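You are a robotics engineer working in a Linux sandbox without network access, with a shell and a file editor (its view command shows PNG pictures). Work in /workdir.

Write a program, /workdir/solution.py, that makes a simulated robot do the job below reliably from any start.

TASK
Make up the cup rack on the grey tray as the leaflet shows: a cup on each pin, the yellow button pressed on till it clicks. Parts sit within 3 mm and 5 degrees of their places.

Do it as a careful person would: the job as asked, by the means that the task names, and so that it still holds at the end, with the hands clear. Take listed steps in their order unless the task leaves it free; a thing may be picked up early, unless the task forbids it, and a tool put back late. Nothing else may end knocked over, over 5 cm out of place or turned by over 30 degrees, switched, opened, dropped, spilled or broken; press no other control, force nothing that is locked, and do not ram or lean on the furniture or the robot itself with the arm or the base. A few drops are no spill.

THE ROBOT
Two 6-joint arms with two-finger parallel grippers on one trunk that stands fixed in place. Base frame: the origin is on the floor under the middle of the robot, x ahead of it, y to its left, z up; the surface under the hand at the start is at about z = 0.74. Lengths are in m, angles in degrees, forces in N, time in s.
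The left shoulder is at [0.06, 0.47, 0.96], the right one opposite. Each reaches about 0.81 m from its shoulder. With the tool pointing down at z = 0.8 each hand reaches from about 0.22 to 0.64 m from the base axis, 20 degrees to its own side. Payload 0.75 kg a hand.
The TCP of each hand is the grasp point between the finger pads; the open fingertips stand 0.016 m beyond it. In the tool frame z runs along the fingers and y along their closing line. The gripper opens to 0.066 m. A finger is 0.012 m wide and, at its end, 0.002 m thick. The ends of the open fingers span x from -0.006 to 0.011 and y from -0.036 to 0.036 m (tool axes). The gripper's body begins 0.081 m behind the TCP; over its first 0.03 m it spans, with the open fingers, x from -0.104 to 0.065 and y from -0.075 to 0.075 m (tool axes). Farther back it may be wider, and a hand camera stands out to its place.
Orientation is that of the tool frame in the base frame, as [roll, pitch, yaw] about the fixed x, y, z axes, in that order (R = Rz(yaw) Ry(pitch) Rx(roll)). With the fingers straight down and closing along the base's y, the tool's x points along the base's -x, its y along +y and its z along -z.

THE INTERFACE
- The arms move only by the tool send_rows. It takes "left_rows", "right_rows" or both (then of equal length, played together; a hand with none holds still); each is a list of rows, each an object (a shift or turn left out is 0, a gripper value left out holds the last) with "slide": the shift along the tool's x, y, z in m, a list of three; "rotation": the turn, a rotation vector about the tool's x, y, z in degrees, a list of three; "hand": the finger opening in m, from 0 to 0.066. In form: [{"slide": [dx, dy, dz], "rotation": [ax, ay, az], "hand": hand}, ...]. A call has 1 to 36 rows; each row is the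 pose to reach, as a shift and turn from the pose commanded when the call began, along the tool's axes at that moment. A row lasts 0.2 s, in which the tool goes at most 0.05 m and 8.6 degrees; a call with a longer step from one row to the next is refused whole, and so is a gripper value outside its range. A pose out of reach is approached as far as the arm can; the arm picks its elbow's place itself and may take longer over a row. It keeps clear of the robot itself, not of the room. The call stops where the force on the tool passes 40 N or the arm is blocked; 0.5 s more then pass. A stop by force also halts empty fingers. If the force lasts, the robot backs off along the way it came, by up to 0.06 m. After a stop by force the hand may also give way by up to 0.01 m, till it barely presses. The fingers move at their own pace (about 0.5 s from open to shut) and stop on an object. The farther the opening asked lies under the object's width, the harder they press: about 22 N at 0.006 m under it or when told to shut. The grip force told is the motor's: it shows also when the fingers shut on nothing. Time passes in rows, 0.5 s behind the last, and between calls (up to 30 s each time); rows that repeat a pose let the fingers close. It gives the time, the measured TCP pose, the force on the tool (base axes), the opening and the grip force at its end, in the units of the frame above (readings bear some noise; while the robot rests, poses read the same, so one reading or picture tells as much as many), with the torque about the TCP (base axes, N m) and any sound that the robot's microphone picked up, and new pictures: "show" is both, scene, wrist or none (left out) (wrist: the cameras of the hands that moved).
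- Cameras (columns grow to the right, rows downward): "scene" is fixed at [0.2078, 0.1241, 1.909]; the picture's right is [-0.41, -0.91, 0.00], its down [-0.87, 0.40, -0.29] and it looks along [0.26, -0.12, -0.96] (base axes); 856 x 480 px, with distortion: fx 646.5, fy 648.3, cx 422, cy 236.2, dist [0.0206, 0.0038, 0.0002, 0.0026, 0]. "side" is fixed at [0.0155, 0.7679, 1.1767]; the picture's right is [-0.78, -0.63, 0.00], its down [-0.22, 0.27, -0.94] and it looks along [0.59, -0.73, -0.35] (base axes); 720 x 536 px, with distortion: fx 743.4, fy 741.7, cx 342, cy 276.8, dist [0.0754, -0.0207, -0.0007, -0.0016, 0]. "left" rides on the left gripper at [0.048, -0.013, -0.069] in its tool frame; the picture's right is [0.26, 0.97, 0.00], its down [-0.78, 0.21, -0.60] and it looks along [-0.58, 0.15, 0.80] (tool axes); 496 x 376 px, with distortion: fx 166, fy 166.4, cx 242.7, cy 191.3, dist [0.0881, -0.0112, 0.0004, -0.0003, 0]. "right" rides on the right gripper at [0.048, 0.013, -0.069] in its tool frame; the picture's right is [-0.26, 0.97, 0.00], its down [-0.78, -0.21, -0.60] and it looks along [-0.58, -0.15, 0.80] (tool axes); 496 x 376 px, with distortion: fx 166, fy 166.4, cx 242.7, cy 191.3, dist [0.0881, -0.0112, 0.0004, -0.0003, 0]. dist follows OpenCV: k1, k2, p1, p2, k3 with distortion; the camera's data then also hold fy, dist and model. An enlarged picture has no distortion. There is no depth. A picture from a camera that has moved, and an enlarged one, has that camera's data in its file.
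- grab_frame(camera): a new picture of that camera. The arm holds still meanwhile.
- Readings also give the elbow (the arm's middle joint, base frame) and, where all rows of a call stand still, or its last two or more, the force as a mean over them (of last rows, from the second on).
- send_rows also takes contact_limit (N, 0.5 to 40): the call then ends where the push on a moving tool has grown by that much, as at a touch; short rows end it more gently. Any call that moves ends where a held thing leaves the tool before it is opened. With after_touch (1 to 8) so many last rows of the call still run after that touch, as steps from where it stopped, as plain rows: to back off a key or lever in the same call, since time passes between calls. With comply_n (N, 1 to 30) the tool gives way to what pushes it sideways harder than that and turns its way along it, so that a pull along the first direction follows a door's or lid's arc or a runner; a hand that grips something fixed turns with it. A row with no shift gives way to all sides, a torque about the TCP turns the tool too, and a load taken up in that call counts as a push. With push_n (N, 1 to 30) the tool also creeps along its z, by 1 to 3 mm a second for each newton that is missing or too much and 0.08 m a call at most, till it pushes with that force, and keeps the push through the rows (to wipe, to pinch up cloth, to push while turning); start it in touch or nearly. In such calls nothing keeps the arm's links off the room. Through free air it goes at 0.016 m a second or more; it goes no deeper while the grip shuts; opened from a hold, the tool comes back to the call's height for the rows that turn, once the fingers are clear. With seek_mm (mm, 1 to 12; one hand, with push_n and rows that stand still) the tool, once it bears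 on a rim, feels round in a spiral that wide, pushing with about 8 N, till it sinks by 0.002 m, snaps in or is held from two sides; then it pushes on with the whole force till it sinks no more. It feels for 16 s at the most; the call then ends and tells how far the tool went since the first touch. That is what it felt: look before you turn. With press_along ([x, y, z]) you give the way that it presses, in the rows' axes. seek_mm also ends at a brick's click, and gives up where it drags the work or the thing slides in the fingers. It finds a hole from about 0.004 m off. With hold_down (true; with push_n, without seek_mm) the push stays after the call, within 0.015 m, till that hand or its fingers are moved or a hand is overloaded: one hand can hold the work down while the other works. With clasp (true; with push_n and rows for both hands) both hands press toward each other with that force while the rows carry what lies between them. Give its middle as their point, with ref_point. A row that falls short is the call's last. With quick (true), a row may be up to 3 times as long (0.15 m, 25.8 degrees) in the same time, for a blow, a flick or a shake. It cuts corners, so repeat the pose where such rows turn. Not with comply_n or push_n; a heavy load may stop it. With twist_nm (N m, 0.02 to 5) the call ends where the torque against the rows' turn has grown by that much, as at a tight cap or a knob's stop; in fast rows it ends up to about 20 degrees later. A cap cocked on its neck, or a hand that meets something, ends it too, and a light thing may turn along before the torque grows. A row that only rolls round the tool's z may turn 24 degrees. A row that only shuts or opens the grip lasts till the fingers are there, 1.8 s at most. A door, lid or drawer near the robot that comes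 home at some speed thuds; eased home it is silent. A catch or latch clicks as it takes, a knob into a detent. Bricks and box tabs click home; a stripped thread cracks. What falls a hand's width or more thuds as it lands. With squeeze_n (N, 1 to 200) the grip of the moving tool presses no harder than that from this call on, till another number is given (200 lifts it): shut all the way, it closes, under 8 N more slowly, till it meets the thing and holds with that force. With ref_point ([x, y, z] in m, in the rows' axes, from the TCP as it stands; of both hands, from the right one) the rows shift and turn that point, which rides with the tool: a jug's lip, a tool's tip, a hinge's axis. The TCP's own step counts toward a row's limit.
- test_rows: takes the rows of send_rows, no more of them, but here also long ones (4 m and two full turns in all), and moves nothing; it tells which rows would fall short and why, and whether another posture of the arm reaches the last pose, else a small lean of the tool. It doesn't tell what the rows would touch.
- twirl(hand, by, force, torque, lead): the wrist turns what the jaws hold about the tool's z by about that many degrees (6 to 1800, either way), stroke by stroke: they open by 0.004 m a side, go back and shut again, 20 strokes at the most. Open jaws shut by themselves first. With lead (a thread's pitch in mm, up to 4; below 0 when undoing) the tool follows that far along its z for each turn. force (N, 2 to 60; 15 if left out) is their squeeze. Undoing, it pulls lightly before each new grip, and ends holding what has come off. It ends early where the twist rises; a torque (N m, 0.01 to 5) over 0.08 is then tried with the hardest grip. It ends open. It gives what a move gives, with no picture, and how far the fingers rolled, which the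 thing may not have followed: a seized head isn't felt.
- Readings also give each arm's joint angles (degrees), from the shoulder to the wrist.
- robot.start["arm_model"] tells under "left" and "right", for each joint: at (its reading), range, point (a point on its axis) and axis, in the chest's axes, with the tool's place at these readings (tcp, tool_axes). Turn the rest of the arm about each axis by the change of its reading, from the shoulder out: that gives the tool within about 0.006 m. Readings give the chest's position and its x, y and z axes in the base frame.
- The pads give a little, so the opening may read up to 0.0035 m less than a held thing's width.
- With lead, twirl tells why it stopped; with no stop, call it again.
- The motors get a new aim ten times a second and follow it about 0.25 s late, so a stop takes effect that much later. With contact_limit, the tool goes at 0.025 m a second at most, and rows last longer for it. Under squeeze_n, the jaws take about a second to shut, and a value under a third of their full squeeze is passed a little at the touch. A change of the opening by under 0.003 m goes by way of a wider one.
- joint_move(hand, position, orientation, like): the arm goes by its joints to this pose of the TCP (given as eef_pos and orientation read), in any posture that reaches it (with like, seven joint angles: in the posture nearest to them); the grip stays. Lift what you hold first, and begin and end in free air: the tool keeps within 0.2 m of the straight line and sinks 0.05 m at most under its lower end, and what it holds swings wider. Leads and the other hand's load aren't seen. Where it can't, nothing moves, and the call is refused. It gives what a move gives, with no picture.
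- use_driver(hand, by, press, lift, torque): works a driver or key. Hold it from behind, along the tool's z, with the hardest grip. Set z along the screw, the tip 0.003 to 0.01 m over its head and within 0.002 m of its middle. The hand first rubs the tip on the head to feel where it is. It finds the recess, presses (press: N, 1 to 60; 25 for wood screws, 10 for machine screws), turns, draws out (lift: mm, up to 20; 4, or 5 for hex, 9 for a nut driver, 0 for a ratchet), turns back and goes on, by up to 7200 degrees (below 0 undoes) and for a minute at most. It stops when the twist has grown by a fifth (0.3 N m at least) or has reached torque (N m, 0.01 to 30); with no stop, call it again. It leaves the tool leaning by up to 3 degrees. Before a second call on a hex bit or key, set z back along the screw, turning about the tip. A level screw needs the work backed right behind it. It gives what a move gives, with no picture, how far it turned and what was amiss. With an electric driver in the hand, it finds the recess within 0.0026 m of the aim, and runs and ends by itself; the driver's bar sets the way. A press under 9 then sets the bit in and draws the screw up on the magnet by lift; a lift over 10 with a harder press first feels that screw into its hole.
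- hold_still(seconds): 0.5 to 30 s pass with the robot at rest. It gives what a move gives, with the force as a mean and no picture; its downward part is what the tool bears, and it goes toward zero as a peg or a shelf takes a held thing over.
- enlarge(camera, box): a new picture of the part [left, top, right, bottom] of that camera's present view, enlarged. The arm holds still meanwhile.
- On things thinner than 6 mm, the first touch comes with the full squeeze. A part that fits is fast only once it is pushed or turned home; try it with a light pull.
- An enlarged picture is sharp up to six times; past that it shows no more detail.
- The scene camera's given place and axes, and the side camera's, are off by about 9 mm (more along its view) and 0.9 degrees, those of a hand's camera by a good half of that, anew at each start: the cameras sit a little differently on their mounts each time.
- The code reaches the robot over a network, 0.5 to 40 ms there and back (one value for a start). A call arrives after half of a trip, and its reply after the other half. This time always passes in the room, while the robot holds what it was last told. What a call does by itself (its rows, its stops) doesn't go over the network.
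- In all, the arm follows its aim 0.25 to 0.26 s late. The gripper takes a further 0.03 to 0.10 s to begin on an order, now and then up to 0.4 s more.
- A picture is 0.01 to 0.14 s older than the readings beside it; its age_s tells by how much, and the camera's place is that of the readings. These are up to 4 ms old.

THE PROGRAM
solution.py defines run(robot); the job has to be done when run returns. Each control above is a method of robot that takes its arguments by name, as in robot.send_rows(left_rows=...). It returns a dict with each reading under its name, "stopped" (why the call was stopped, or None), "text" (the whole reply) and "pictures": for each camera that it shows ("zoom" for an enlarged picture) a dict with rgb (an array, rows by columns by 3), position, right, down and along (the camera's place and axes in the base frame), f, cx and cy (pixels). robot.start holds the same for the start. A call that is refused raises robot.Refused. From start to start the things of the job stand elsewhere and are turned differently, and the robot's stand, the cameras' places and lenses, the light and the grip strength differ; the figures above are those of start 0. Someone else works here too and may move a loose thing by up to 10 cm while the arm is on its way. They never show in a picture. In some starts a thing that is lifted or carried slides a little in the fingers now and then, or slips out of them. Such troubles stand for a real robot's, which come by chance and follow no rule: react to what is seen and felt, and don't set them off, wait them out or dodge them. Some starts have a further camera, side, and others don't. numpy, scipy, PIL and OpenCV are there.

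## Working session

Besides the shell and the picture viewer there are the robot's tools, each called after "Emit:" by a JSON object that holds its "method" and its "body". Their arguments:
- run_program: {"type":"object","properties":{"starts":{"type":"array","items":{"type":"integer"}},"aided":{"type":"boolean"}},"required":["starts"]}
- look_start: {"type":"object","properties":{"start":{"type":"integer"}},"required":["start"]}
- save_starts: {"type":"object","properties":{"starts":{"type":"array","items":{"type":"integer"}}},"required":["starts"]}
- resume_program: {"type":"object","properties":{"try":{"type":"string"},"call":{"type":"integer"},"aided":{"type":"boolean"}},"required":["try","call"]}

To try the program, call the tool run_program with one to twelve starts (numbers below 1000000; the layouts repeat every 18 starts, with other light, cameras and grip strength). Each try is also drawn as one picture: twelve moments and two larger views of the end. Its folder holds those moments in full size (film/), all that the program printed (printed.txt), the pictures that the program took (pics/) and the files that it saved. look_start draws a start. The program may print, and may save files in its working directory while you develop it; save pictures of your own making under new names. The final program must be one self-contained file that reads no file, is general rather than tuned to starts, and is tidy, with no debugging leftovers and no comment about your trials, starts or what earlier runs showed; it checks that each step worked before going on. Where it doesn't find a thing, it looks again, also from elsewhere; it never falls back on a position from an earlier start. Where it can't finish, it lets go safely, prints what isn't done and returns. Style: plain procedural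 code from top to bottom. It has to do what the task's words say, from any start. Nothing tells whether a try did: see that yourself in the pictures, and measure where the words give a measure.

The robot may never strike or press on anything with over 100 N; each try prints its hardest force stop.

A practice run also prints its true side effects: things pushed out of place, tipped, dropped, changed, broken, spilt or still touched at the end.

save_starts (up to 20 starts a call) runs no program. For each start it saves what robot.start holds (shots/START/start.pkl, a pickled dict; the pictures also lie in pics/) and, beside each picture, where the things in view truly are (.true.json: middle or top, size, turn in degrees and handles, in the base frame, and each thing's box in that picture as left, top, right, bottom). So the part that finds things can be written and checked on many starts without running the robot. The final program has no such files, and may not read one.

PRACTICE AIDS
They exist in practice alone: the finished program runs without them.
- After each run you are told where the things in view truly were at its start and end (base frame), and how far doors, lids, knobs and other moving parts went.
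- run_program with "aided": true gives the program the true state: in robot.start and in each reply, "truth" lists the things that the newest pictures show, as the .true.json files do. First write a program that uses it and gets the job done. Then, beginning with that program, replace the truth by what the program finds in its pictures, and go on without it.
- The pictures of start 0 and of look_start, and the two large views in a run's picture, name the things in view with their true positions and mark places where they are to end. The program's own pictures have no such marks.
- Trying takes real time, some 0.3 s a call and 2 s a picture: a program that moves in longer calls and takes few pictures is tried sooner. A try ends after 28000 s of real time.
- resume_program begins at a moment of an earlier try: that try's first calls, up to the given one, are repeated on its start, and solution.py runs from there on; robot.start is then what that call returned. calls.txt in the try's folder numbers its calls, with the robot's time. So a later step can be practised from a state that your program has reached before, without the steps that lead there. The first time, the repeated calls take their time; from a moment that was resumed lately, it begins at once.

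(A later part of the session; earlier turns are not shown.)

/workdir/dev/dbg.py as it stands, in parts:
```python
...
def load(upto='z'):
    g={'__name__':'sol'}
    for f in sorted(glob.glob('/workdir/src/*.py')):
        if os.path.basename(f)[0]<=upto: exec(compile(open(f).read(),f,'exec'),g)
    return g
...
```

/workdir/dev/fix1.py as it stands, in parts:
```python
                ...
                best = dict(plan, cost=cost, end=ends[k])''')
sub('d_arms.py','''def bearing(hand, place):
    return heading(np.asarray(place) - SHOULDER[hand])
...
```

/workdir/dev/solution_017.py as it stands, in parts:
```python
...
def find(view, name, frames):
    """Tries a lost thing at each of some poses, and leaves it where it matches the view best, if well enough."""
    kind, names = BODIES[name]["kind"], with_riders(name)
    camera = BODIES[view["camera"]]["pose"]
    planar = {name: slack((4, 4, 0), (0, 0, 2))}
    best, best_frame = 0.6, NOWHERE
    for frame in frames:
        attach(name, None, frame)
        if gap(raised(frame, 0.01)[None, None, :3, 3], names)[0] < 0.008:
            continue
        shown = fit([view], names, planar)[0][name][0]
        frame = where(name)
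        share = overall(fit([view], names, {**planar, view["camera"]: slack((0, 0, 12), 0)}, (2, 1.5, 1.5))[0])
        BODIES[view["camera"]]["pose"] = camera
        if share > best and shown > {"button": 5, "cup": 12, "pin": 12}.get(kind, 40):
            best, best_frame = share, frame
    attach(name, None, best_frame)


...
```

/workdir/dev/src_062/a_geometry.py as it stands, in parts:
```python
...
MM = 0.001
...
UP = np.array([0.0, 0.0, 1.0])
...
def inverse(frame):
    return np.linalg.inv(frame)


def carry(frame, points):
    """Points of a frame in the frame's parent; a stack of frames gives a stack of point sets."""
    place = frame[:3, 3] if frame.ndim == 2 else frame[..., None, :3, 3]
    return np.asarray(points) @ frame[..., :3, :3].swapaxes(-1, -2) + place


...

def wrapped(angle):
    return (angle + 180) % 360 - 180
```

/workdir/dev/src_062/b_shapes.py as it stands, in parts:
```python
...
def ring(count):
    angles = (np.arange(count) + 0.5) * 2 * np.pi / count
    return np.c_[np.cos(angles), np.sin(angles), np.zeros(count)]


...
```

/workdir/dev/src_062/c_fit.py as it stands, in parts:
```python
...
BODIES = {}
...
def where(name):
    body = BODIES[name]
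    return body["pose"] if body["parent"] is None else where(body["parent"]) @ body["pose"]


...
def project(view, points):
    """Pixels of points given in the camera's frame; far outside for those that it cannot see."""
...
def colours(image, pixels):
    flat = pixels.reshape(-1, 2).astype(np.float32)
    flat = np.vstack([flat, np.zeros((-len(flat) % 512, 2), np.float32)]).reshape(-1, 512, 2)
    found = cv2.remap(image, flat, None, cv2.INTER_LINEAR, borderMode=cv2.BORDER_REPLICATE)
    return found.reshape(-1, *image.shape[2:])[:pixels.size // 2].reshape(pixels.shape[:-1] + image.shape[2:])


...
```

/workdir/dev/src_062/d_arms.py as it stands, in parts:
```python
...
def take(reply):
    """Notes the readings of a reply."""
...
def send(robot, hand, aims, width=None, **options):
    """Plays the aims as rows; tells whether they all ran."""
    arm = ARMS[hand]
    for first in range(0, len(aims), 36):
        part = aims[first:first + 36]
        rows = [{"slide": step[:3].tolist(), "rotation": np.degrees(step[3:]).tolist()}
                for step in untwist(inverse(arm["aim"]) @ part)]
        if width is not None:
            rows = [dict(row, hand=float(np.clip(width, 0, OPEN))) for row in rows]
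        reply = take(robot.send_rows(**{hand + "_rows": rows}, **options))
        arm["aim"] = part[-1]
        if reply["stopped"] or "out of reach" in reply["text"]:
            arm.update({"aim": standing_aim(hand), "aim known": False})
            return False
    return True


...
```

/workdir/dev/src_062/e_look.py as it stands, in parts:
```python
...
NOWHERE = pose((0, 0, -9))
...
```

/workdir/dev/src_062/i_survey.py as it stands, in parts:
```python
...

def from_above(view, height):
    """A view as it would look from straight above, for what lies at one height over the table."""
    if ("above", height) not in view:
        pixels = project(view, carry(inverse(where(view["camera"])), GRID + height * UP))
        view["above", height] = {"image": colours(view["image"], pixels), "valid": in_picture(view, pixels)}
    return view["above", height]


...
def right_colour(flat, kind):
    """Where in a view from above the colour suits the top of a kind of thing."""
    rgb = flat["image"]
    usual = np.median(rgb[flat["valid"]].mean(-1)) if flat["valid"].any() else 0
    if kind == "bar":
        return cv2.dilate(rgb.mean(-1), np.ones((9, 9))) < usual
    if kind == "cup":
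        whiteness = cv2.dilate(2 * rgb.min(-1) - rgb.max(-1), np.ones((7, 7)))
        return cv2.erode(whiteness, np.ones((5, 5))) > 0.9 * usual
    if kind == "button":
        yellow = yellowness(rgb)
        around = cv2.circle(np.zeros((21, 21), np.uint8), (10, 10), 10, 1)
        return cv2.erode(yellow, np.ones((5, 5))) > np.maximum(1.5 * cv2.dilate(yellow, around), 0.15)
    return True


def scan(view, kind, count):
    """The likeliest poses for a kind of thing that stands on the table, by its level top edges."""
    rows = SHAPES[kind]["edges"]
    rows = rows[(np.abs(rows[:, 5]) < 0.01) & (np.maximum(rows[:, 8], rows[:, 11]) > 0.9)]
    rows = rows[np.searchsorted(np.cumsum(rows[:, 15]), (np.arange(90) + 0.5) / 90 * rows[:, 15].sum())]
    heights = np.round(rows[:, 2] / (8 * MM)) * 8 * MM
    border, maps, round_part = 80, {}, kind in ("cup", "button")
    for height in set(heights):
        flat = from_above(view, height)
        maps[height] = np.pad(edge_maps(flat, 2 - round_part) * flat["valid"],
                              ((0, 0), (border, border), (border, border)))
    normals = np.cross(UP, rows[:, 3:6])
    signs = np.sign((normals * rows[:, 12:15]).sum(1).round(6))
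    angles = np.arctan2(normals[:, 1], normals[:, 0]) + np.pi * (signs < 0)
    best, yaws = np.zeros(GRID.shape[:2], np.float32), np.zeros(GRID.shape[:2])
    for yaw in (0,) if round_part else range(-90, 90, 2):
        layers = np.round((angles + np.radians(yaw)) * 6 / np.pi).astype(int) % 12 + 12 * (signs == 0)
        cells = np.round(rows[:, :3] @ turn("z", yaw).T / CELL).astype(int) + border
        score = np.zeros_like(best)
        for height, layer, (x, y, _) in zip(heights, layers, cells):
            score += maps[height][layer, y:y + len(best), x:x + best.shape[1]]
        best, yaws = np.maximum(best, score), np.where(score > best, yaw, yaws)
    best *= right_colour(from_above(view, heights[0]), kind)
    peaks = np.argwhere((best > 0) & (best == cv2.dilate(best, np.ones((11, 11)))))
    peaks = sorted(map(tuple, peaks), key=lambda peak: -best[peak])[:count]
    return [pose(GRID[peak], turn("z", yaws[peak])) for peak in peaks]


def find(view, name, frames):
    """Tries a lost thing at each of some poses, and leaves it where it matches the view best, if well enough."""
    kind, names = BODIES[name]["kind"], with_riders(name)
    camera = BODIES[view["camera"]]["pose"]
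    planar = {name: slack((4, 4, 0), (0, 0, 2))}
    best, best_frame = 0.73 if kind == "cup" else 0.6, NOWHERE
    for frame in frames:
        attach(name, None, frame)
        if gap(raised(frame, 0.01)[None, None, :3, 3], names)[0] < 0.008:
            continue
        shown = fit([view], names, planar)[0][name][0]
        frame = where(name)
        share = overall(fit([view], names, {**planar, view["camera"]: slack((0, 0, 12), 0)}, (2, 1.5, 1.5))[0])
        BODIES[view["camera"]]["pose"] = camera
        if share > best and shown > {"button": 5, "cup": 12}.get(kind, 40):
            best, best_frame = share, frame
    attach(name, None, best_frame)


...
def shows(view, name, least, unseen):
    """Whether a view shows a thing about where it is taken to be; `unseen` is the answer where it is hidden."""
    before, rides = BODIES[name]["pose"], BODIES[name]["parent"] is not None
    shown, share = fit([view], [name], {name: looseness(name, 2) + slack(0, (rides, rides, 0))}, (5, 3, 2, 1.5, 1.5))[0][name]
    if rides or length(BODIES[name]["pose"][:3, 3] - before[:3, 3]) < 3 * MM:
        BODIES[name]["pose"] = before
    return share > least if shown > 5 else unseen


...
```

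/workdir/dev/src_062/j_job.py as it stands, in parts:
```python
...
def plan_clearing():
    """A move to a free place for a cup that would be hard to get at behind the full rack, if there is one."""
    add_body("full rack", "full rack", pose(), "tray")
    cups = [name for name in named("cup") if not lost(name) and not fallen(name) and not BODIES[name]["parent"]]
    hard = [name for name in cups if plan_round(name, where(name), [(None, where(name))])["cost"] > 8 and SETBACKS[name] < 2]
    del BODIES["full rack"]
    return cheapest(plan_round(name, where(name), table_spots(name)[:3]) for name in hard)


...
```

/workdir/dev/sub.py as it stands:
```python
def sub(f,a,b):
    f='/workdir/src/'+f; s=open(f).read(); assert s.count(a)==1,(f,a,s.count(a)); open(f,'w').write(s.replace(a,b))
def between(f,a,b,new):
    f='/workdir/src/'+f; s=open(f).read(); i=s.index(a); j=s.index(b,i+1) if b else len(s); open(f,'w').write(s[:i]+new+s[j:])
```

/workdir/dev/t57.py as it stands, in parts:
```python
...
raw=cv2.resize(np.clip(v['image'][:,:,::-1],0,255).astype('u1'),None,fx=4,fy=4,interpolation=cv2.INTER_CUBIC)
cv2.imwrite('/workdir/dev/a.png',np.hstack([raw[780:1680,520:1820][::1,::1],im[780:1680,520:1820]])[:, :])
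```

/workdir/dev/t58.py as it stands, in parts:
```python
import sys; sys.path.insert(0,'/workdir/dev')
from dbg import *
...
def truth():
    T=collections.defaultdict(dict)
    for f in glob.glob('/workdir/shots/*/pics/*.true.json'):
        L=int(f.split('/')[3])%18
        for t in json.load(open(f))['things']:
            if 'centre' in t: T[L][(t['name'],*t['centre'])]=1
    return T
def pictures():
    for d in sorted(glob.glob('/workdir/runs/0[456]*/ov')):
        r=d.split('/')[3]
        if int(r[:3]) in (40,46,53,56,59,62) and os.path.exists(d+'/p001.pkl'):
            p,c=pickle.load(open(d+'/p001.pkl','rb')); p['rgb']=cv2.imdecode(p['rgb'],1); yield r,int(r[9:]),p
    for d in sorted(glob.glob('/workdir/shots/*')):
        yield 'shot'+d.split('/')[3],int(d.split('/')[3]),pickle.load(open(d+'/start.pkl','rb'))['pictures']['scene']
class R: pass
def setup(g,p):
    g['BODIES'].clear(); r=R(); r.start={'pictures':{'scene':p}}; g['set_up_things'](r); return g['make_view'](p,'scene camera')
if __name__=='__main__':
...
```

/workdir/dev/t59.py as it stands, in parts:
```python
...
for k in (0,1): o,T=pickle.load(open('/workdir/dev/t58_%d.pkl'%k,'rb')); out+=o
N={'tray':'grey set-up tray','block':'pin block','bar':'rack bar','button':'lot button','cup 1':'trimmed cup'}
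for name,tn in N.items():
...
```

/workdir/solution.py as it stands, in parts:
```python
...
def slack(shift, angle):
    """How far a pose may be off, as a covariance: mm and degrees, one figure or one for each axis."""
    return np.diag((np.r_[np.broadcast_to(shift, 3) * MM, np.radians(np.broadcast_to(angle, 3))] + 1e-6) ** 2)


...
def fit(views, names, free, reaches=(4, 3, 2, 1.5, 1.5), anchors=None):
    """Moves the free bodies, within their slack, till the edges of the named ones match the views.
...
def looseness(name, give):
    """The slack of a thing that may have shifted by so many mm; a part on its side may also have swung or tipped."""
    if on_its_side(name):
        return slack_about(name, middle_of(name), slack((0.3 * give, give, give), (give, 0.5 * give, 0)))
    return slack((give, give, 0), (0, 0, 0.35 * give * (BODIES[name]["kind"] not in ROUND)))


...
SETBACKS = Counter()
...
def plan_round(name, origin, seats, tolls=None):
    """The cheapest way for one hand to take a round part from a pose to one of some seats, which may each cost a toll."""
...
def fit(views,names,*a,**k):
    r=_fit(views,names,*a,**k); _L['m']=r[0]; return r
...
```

```bash
cd /workdir; grep -n "find (\|survey" runs/059_start310/trace.txt | head -24 | cut -c1-120; grep -n "find ('b" runs/046_start225/trace.txt runs/059_start313/trace.txt | head | cut -c1-150; cat > dev/t60.py <<'E'
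import sys; sys.path.insert(0,'/workdir/dev')
from t58 import *
g=load(); I=[]
for run,kind in (('059_start310','bar'),('059_start313','bar'),('046_start225','button'),('056_start309','cup')):
    p,c=pickle.load(open(f'/workdir/runs/{run}/ov/p001.pkl','rb')); p['rgb']=cv2.imdecode(p['rgb'],1); v=setup(g,p)
    im=p['rgb'][:,:,::-1].copy()
    for k,f in enumerate(g['scan'](v,kind,8)):
        px=g['project'](v,g['carry'](g['inverse'](g['where']('scene camera')),f[None,:3,3]))[0]; cv2.putText(im,str(k),tuple(map(int,px)),0,.5,(0,0,255),1)
    I.append(im)
cv2.imwrite('/workdir/dev/a.png',np.vstack([np.hstack(I[:2]),np.hstack(I[2:])]))
E
python3 dev/t60.py
```

```text
9:[0 c5 12s] << find ('tray', array([486. , -58.7]))
10:[0 c5 16s] << find ('leaflet', array([606.1, -23.7]))
11:[0 c5 19s] << find ('block', array([ 575.1, -349.8]))
12:[0 c5 22s] << find ('bar', 'lost')
13:[0 c5 22s] << find ('button', array([ 328.9, -321.9]))
14:[0 c5 23s] << find ('cup 1', array([400.7, 331.2]))
15:[0 c5 24s] << find ('cup 2', array([583.9, 346.9]))
16:[0 c5 25s] << find ('cup 3', array([680.4, 354.2]))
17:[0 c5 26s] << find ('cup 4', array([434. , 180.4]))
18:[0 c5 26s] << find ('cup 5', array([540.8, 245.2]))
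19:[1 c7 34s] == survey pin 1:164/0.74 pin 2:164/0.65 pin 3:166/0.71 pin 4:170/0.78 pin 5:171/0.74 bar:423/0.23!! LOST [
25:[3 c9 55s] << find ('bar', array([302. ,  32.3]))
39:[6 c16 87s] == survey tray:180/0.71 leaflet:127/0.81 bar:139/0.87 block:79/0.76 button:26/0.81 cup 1:21/0.96 cup 2:21
126:[24 c64 181s] == survey tray:180/0.69 leaflet:127/0.81 block:79/0.77 button:26/0.81 cup 1:21/0.96 cup 2:21/0.95 cup 
183:[35 c104 252s] == survey tray:176/0.70 leaflet:127/0.81 block:79/0.77 cup 1:21/0.96 cup 2:21/0.95 cup 3:21/0.92 cup 
241:[48 c144 339s] == survey tray:176/0.69 leaflet:127/0.82 block:82/0.77 cup 1:21/0.96 cup 2:21/0.96 cup 3:21/0.92 cup 
296:[61 c180 437s] == survey tray:176/0.69 leaflet:127/0.82 block:85/0.78 cup 1:21/0.96 cup 2:21/0.95 cup 3:21/0.92 cup 
376:[79 c246 602s] == survey tray:176/0.69 leaflet:127/0.82 block:88/0.78 cup 1:21/0.95 cup 2:21/0.96 cup 3:21/0.91 cup 
433:[92 c288 722s] == survey tray:176/0.68 leaflet:127/0.82 block:88/0.78 cup 1:21/0.95 cup 2:21/0.95 cup 3:21/0.91 cup 
490:[105 c328 829s] == survey tray:176/0.69 leaflet:127/0.82 block:88/0.78 cup 1:21/0.95 cup 2:21/0.95 cup 3:21/0.91 cup
540:[116 c361 919s] == survey tray:176/0.68 leaflet:127/0.82 block:88/0.79 cup 1:21/0.95 cup 2:20/0.94 cup 3:21/0.91 cup
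596:[129 c402 1020s] == survey tray:163/0.69 leaflet:127/0.82 block:88/0.78 cup 1:21/0.95 cup 3:21/0.91 cup 4:20/0.88 cu
674:[149 c463 1180s] == survey tray:161/0.70 leaflet:127/0.82 block:88/0.79 cup 1:21/0.95 cup 4:20/0.88 cup 5:20/0.87 cu
729:[162 c505 1277s] == survey tray:154/0.71 leaflet:127/0.82 block:88/0.79 cup 1:21/0.95 cup 4:20/0.88 cup 2:69/0.96 cu
runs/046_start225/trace.txt:11:[0 c5 16s] << find ('block', array([ 523.1, -289.4]))
runs/046_start225/trace.txt:12:[0 c5 19s] << find ('bar', array([590.8,  56.6]))
runs/046_start225/trace.txt:13:[0 c5 19s] << find ('button', array([ 560. , -404.1]))
runs/059_start313/trace.txt:11:[0 c5 18s] << find ('block', array([ 623.5, -413.7]))
runs/059_start313/trace.txt:12:[0 c5 20s] << find ('bar', array([ 625.3, -162. ]))
runs/059_start313/trace.txt:13:[0 c5 21s] << find ('button', array([ 364.7, -233.3]))
```

View /workdir/dev/a.png

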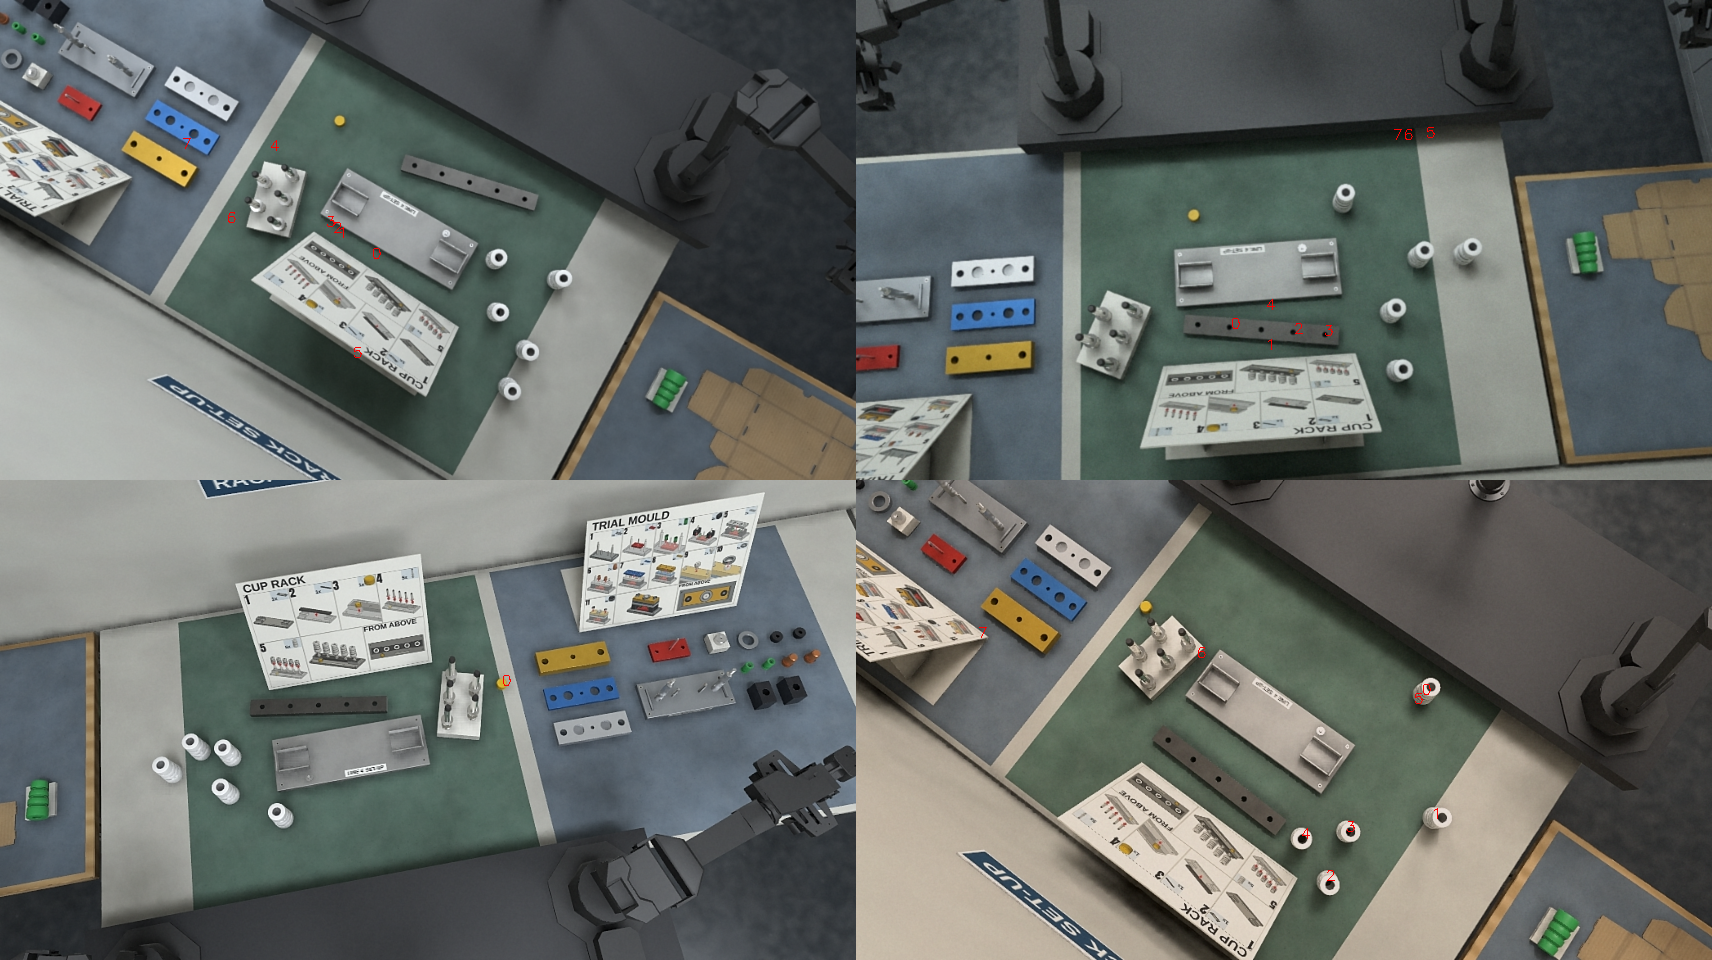

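```bash
cd /workdir; cat > dev/t61.py <<'E'
import sys; sys.path.insert(0,'/workdir/dev')
from t58 import *
g=load(); T=truth(); src=open('/workdir/src/i_survey.py').read(); s=src[src.index('def scan'):src.index('    best *= right_colour')].replace('def scan','def scan2')+'    return best,yaws,heights[0]\n'; exec(s,g)
GRID=g['GRID']; part=int(sys.argv[1]); out=[]
for k,(r,n,p) in enumerate(pictures()):
    if k%2!=part: continue
    v=setup(g,p); best,yaws,h=g['scan2'](v,'bar',8); flat=g['from_above'](v,h); rgb=flat['image']; usual=np.median(rgb[flat['valid']].mean(-1))
    P=np.array([t[1:3] for t in T[n%18] if t[0]=='rack bar'])[0]; d=np.abs(GRID[...,:2]-P); near=(d[...,0]<.035)&(d[...,1]<.035)
    pk=np.unravel_index((best*near).argmax(),best.shape); ratio=cv2.dilate(rgb.mean(-1),np.ones((9,9)))/usual; R=[]
    for f in (1,1.3,1.6,2,9):
        b=best*(ratio<f); peaks=np.argwhere((b>0)&(b==cv2.dilate(b,np.ones((11,11))))); R.append(int((b[tuple(peaks.T)]>best[pk]).sum()) if ratio[pk]<f else 99)
    out.append((round(float(ratio[pk]),2),r,R))
pickle.dump(out,open('/workdir/dev/t61_%d.pkl'%part,'wb'))
E
export OMP_NUM_THREADS=1 OPENBLAS_NUM_THREADS=1; python3 dev/t61.py 0 & python3 dev/t61.py 1; wait; python3 - <<'E'
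import pickle,numpy as np
o=sorted(sum([pickle.load(open('/workdir/dev/t61_%d.pkl'%k,'rb')) for k in (0,1)],[]))
for x in o[-12:]: print(x)
print(np.percentile([x[0] for x in o],[0,50,90]))
for x in o:
    if max(x[2][1:])>2: print('rank',x)
E
```

```text
(0.79, 'shot7', [0, 0, 0, 0, 0])
(0.83, '062_start399', [0, 0, 0, 0, 0])
(0.84, '056_start309', [0, 0, 0, 0, 0])
(0.85, 'shot1014', [0, 0, 0, 0, 0])
(0.85, 'shot11', [0, 0, 0, 1, 1])
(0.86, 'shot1006', [0, 0, 0, 0, 0])
(0.88, 'shot1012', [0, 0, 0, 0, 0])
(0.91, '056_start311', [0, 0, 0, 0, 0])
(0.91, 'shot16', [0, 0, 0, 0, 0])
(0.99, '046_start220', [0, 0, 0, 0, 0])
(1.04, '059_start313', [99, 0, 0, 0, 0])
(1.22, '059_start310', [99, 0, 0, 0, 0])
[0.59  0.7   0.831]
rank (0.64, 'shot1010', [0, 0, 0, 3, 3])
rank (0.66, 'shot1017', [0, 0, 0, 7, 7])
rank (0.67, '046_start223', [0, 0, 0, 3, 3])
rank (0.67, 'shot0', [0, 0, 0, 3, 3])
rank (0.67, 'shot2', [0, 0, 0, 12, 12])
rank (0.68, '046_start219', [0, 0, 0, 9, 9])
rank (0.7, '053_start227', [0, 0, 0, 5, 5])
rank (0.71, '040_start209', [0, 0, 1, 10, 10])
rank (0.71, '046_start221', [0, 0, 0, 3, 3])
rank (0.71, '062_start409', [0, 0, 8, 18, 18])
rank (0.71, 'shot4', [0, 0, 0, 5, 5])
rank (0.74, '062_start405', [0, 0, 0, 6, 6])
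rank (0.75, 'shot1016', [0, 0, 0, 3, 3])
rank (0.76, '053_start241', [0, 0, 1, 7, 7])
rank (0.78, '062_start396', [0, 0, 0, 7, 7])
rank (0.79, 'shot1015', [0, 0, 0, 9, 9])
```

```bash
cd /workdir/dev; python3 - <<'E'
from sub import *
sub('i_survey.py','np.ones((9, 9))) < usual','np.ones((9, 9))) < 1.4 * usual')
sub('i_survey.py','''def find(view, name, frames):''','''def has_hole(view, name):
    """Whether a cup's top shows a dark middle. That tells it even where glare or a pale table hides its edges."""
    into = inverse(where(view["camera"])) @ where(name)
    hole, rim = (colours(view["image"], project(view, carry(into, (radius * ring(12) + 87.5 * UP) * MM))).mean(1)
                 for radius in (5, 14.5))
    return np.median(hole) < 0.7 * np.sort(rim)[1]


def find(view, name, frames):''')
sub('i_survey.py','best, best_frame = 0.73 if kind == "cup" else 0.6, NOWHERE','best, best_frame = 0.6, NOWHERE')
sub('i_survey.py','''        BODIES[view["camera"]]["pose"] = camera
        if share > best''','''        if kind == "cup":
            share += 0.07 if has_hole(view, name) else -0.13
        BODIES[view["camera"]]["pose"] = camera
        if share > best''')
between('a_geometry.py','def wrapped(angle):',None,'')
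sub('d_arms.py','''        reply = take(robot.send_rows(**{hand + "_rows": rows}, **options))
''','''        try:
            reply = take(robot.send_rows(**{hand + "_rows": rows}, **options))
        except robot.Refused:
            arm["aim known"] = False
            return False
''')
E
cd ..; tail -c 200 src/a_geometry.py | cat -A | tail -5; python3 dev/build.py; awk 'length>124{print FILENAME": "FNR": "length}' src/*.py
cat > dev/t62.py <<'E'
import pickle,numpy as np
out=[]
for k in (0,1): o,T=pickle.load(open('/workdir/dev/t58_%d.pkl'%k,'rb')); out+=o
N={'tray':'grey set-up tray','block':'pin block','bar':'rack bar','button':'lot button',**{'cup %d'%k:'trimmed cup' for k in range(1,6)}}
for r,n,log,B,sat in out:
    bad=[]
    for name,tn in N.items():
        P=np.array([t[1:3] for t in T[n%18] if t[0]==tn])
        if B[name][2]<0: bad.append(name+' lost')
        elif len(P) and np.linalg.norm(P-B[name][:2],axis=1).min()>.05: bad.append(name+' off %s'%B[name][:2].round(2))
    if bad: print(r,bad)
print(len(out))
E
export OMP_NUM_THREADS=1 OPENBLAS_NUM_THREADS=1; python3 dev/t58.py 0 & python3 dev/t58.py 1; wait; python3 dev/t62.py
```

```text
$
def heading(vector):$
    return np.degrees(np.arctan2(vector[1], vector[0]))$
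$
$
2035 lines
src/i_survey.py: 219: 126
src/j_job.py: 46: 125
shot0 ['tray lost', 'cup 5 lost']
shot10 ['tray lost']
shot1001 ['button lost']
shot1003 ['tray lost']
shot1005 ['tray lost', 'cup 5 lost']
shot1015 ['cup 5 lost']
shot1017 ['cup 5 lost']
shot2 ['cup 5 lost']
shot4 ['cup 3 lost', 'cup 4 lost', 'cup 5 lost']
shot6 ['block lost', 'cup 5 lost']
shot8 ['block lost', 'cup 5 lost']
shot1004 ['cup 5 lost']
shot1008 ['tray lost']
shot1010 ['tray lost']
shot1014 ['cup 5 lost']
shot1018 ['tray lost']
shot3 ['block lost']
shot9 ['cup 3 lost', 'cup 4 lost', 'cup 5 lost']
100
```

```bash
cd /workdir/dev; python3 - <<'E'
from sub import *
sub('i_survey.py','''    shown, share = fit([view], [name], {name: looseness(name, 2) + slack(0, (rides, rides, 0))}, (5, 3, 2, 1.5, 1.5))[0][name]
''','''    free = {name: looseness(name, 2) + slack(0, (rides, rides, 0))}
    shown, share = fit([view], [name], free, (5, 3, 2, 1.5, 1.5))[0][name]
''')
sub('j_job.py','''    hard = [name for name in cups if plan_round(name, where(name), [(None, where(name))])["cost"] > 8 and SETBACKS[name] < 2]
''','''    hard = [name for name in cups
            if SETBACKS[name] < 2 and plan_round(name, where(name), [(None, where(name))])["cost"] > 8]
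''')
E
cd ..; python3 dev/build.py; cp -r src dev/src_063; cp solution.py dev/solution_063.py; grep -n "open(\|import \|print(" solution.py
```

```text
2037 lines
6:from collections import Counter
7:from operator import itemgetter
9:import cv2
10:import numpy as np
11:from scipy.linalg import block_diag
12:from scipy.spatial import ConvexHull
13:from scipy.spatial.transform import Rotation
2037:        print(f"Not done: {len(named(kind)) - sum(bool(sitter(seat)) for seat in seats(kind))} x {kind} not in place.")
```

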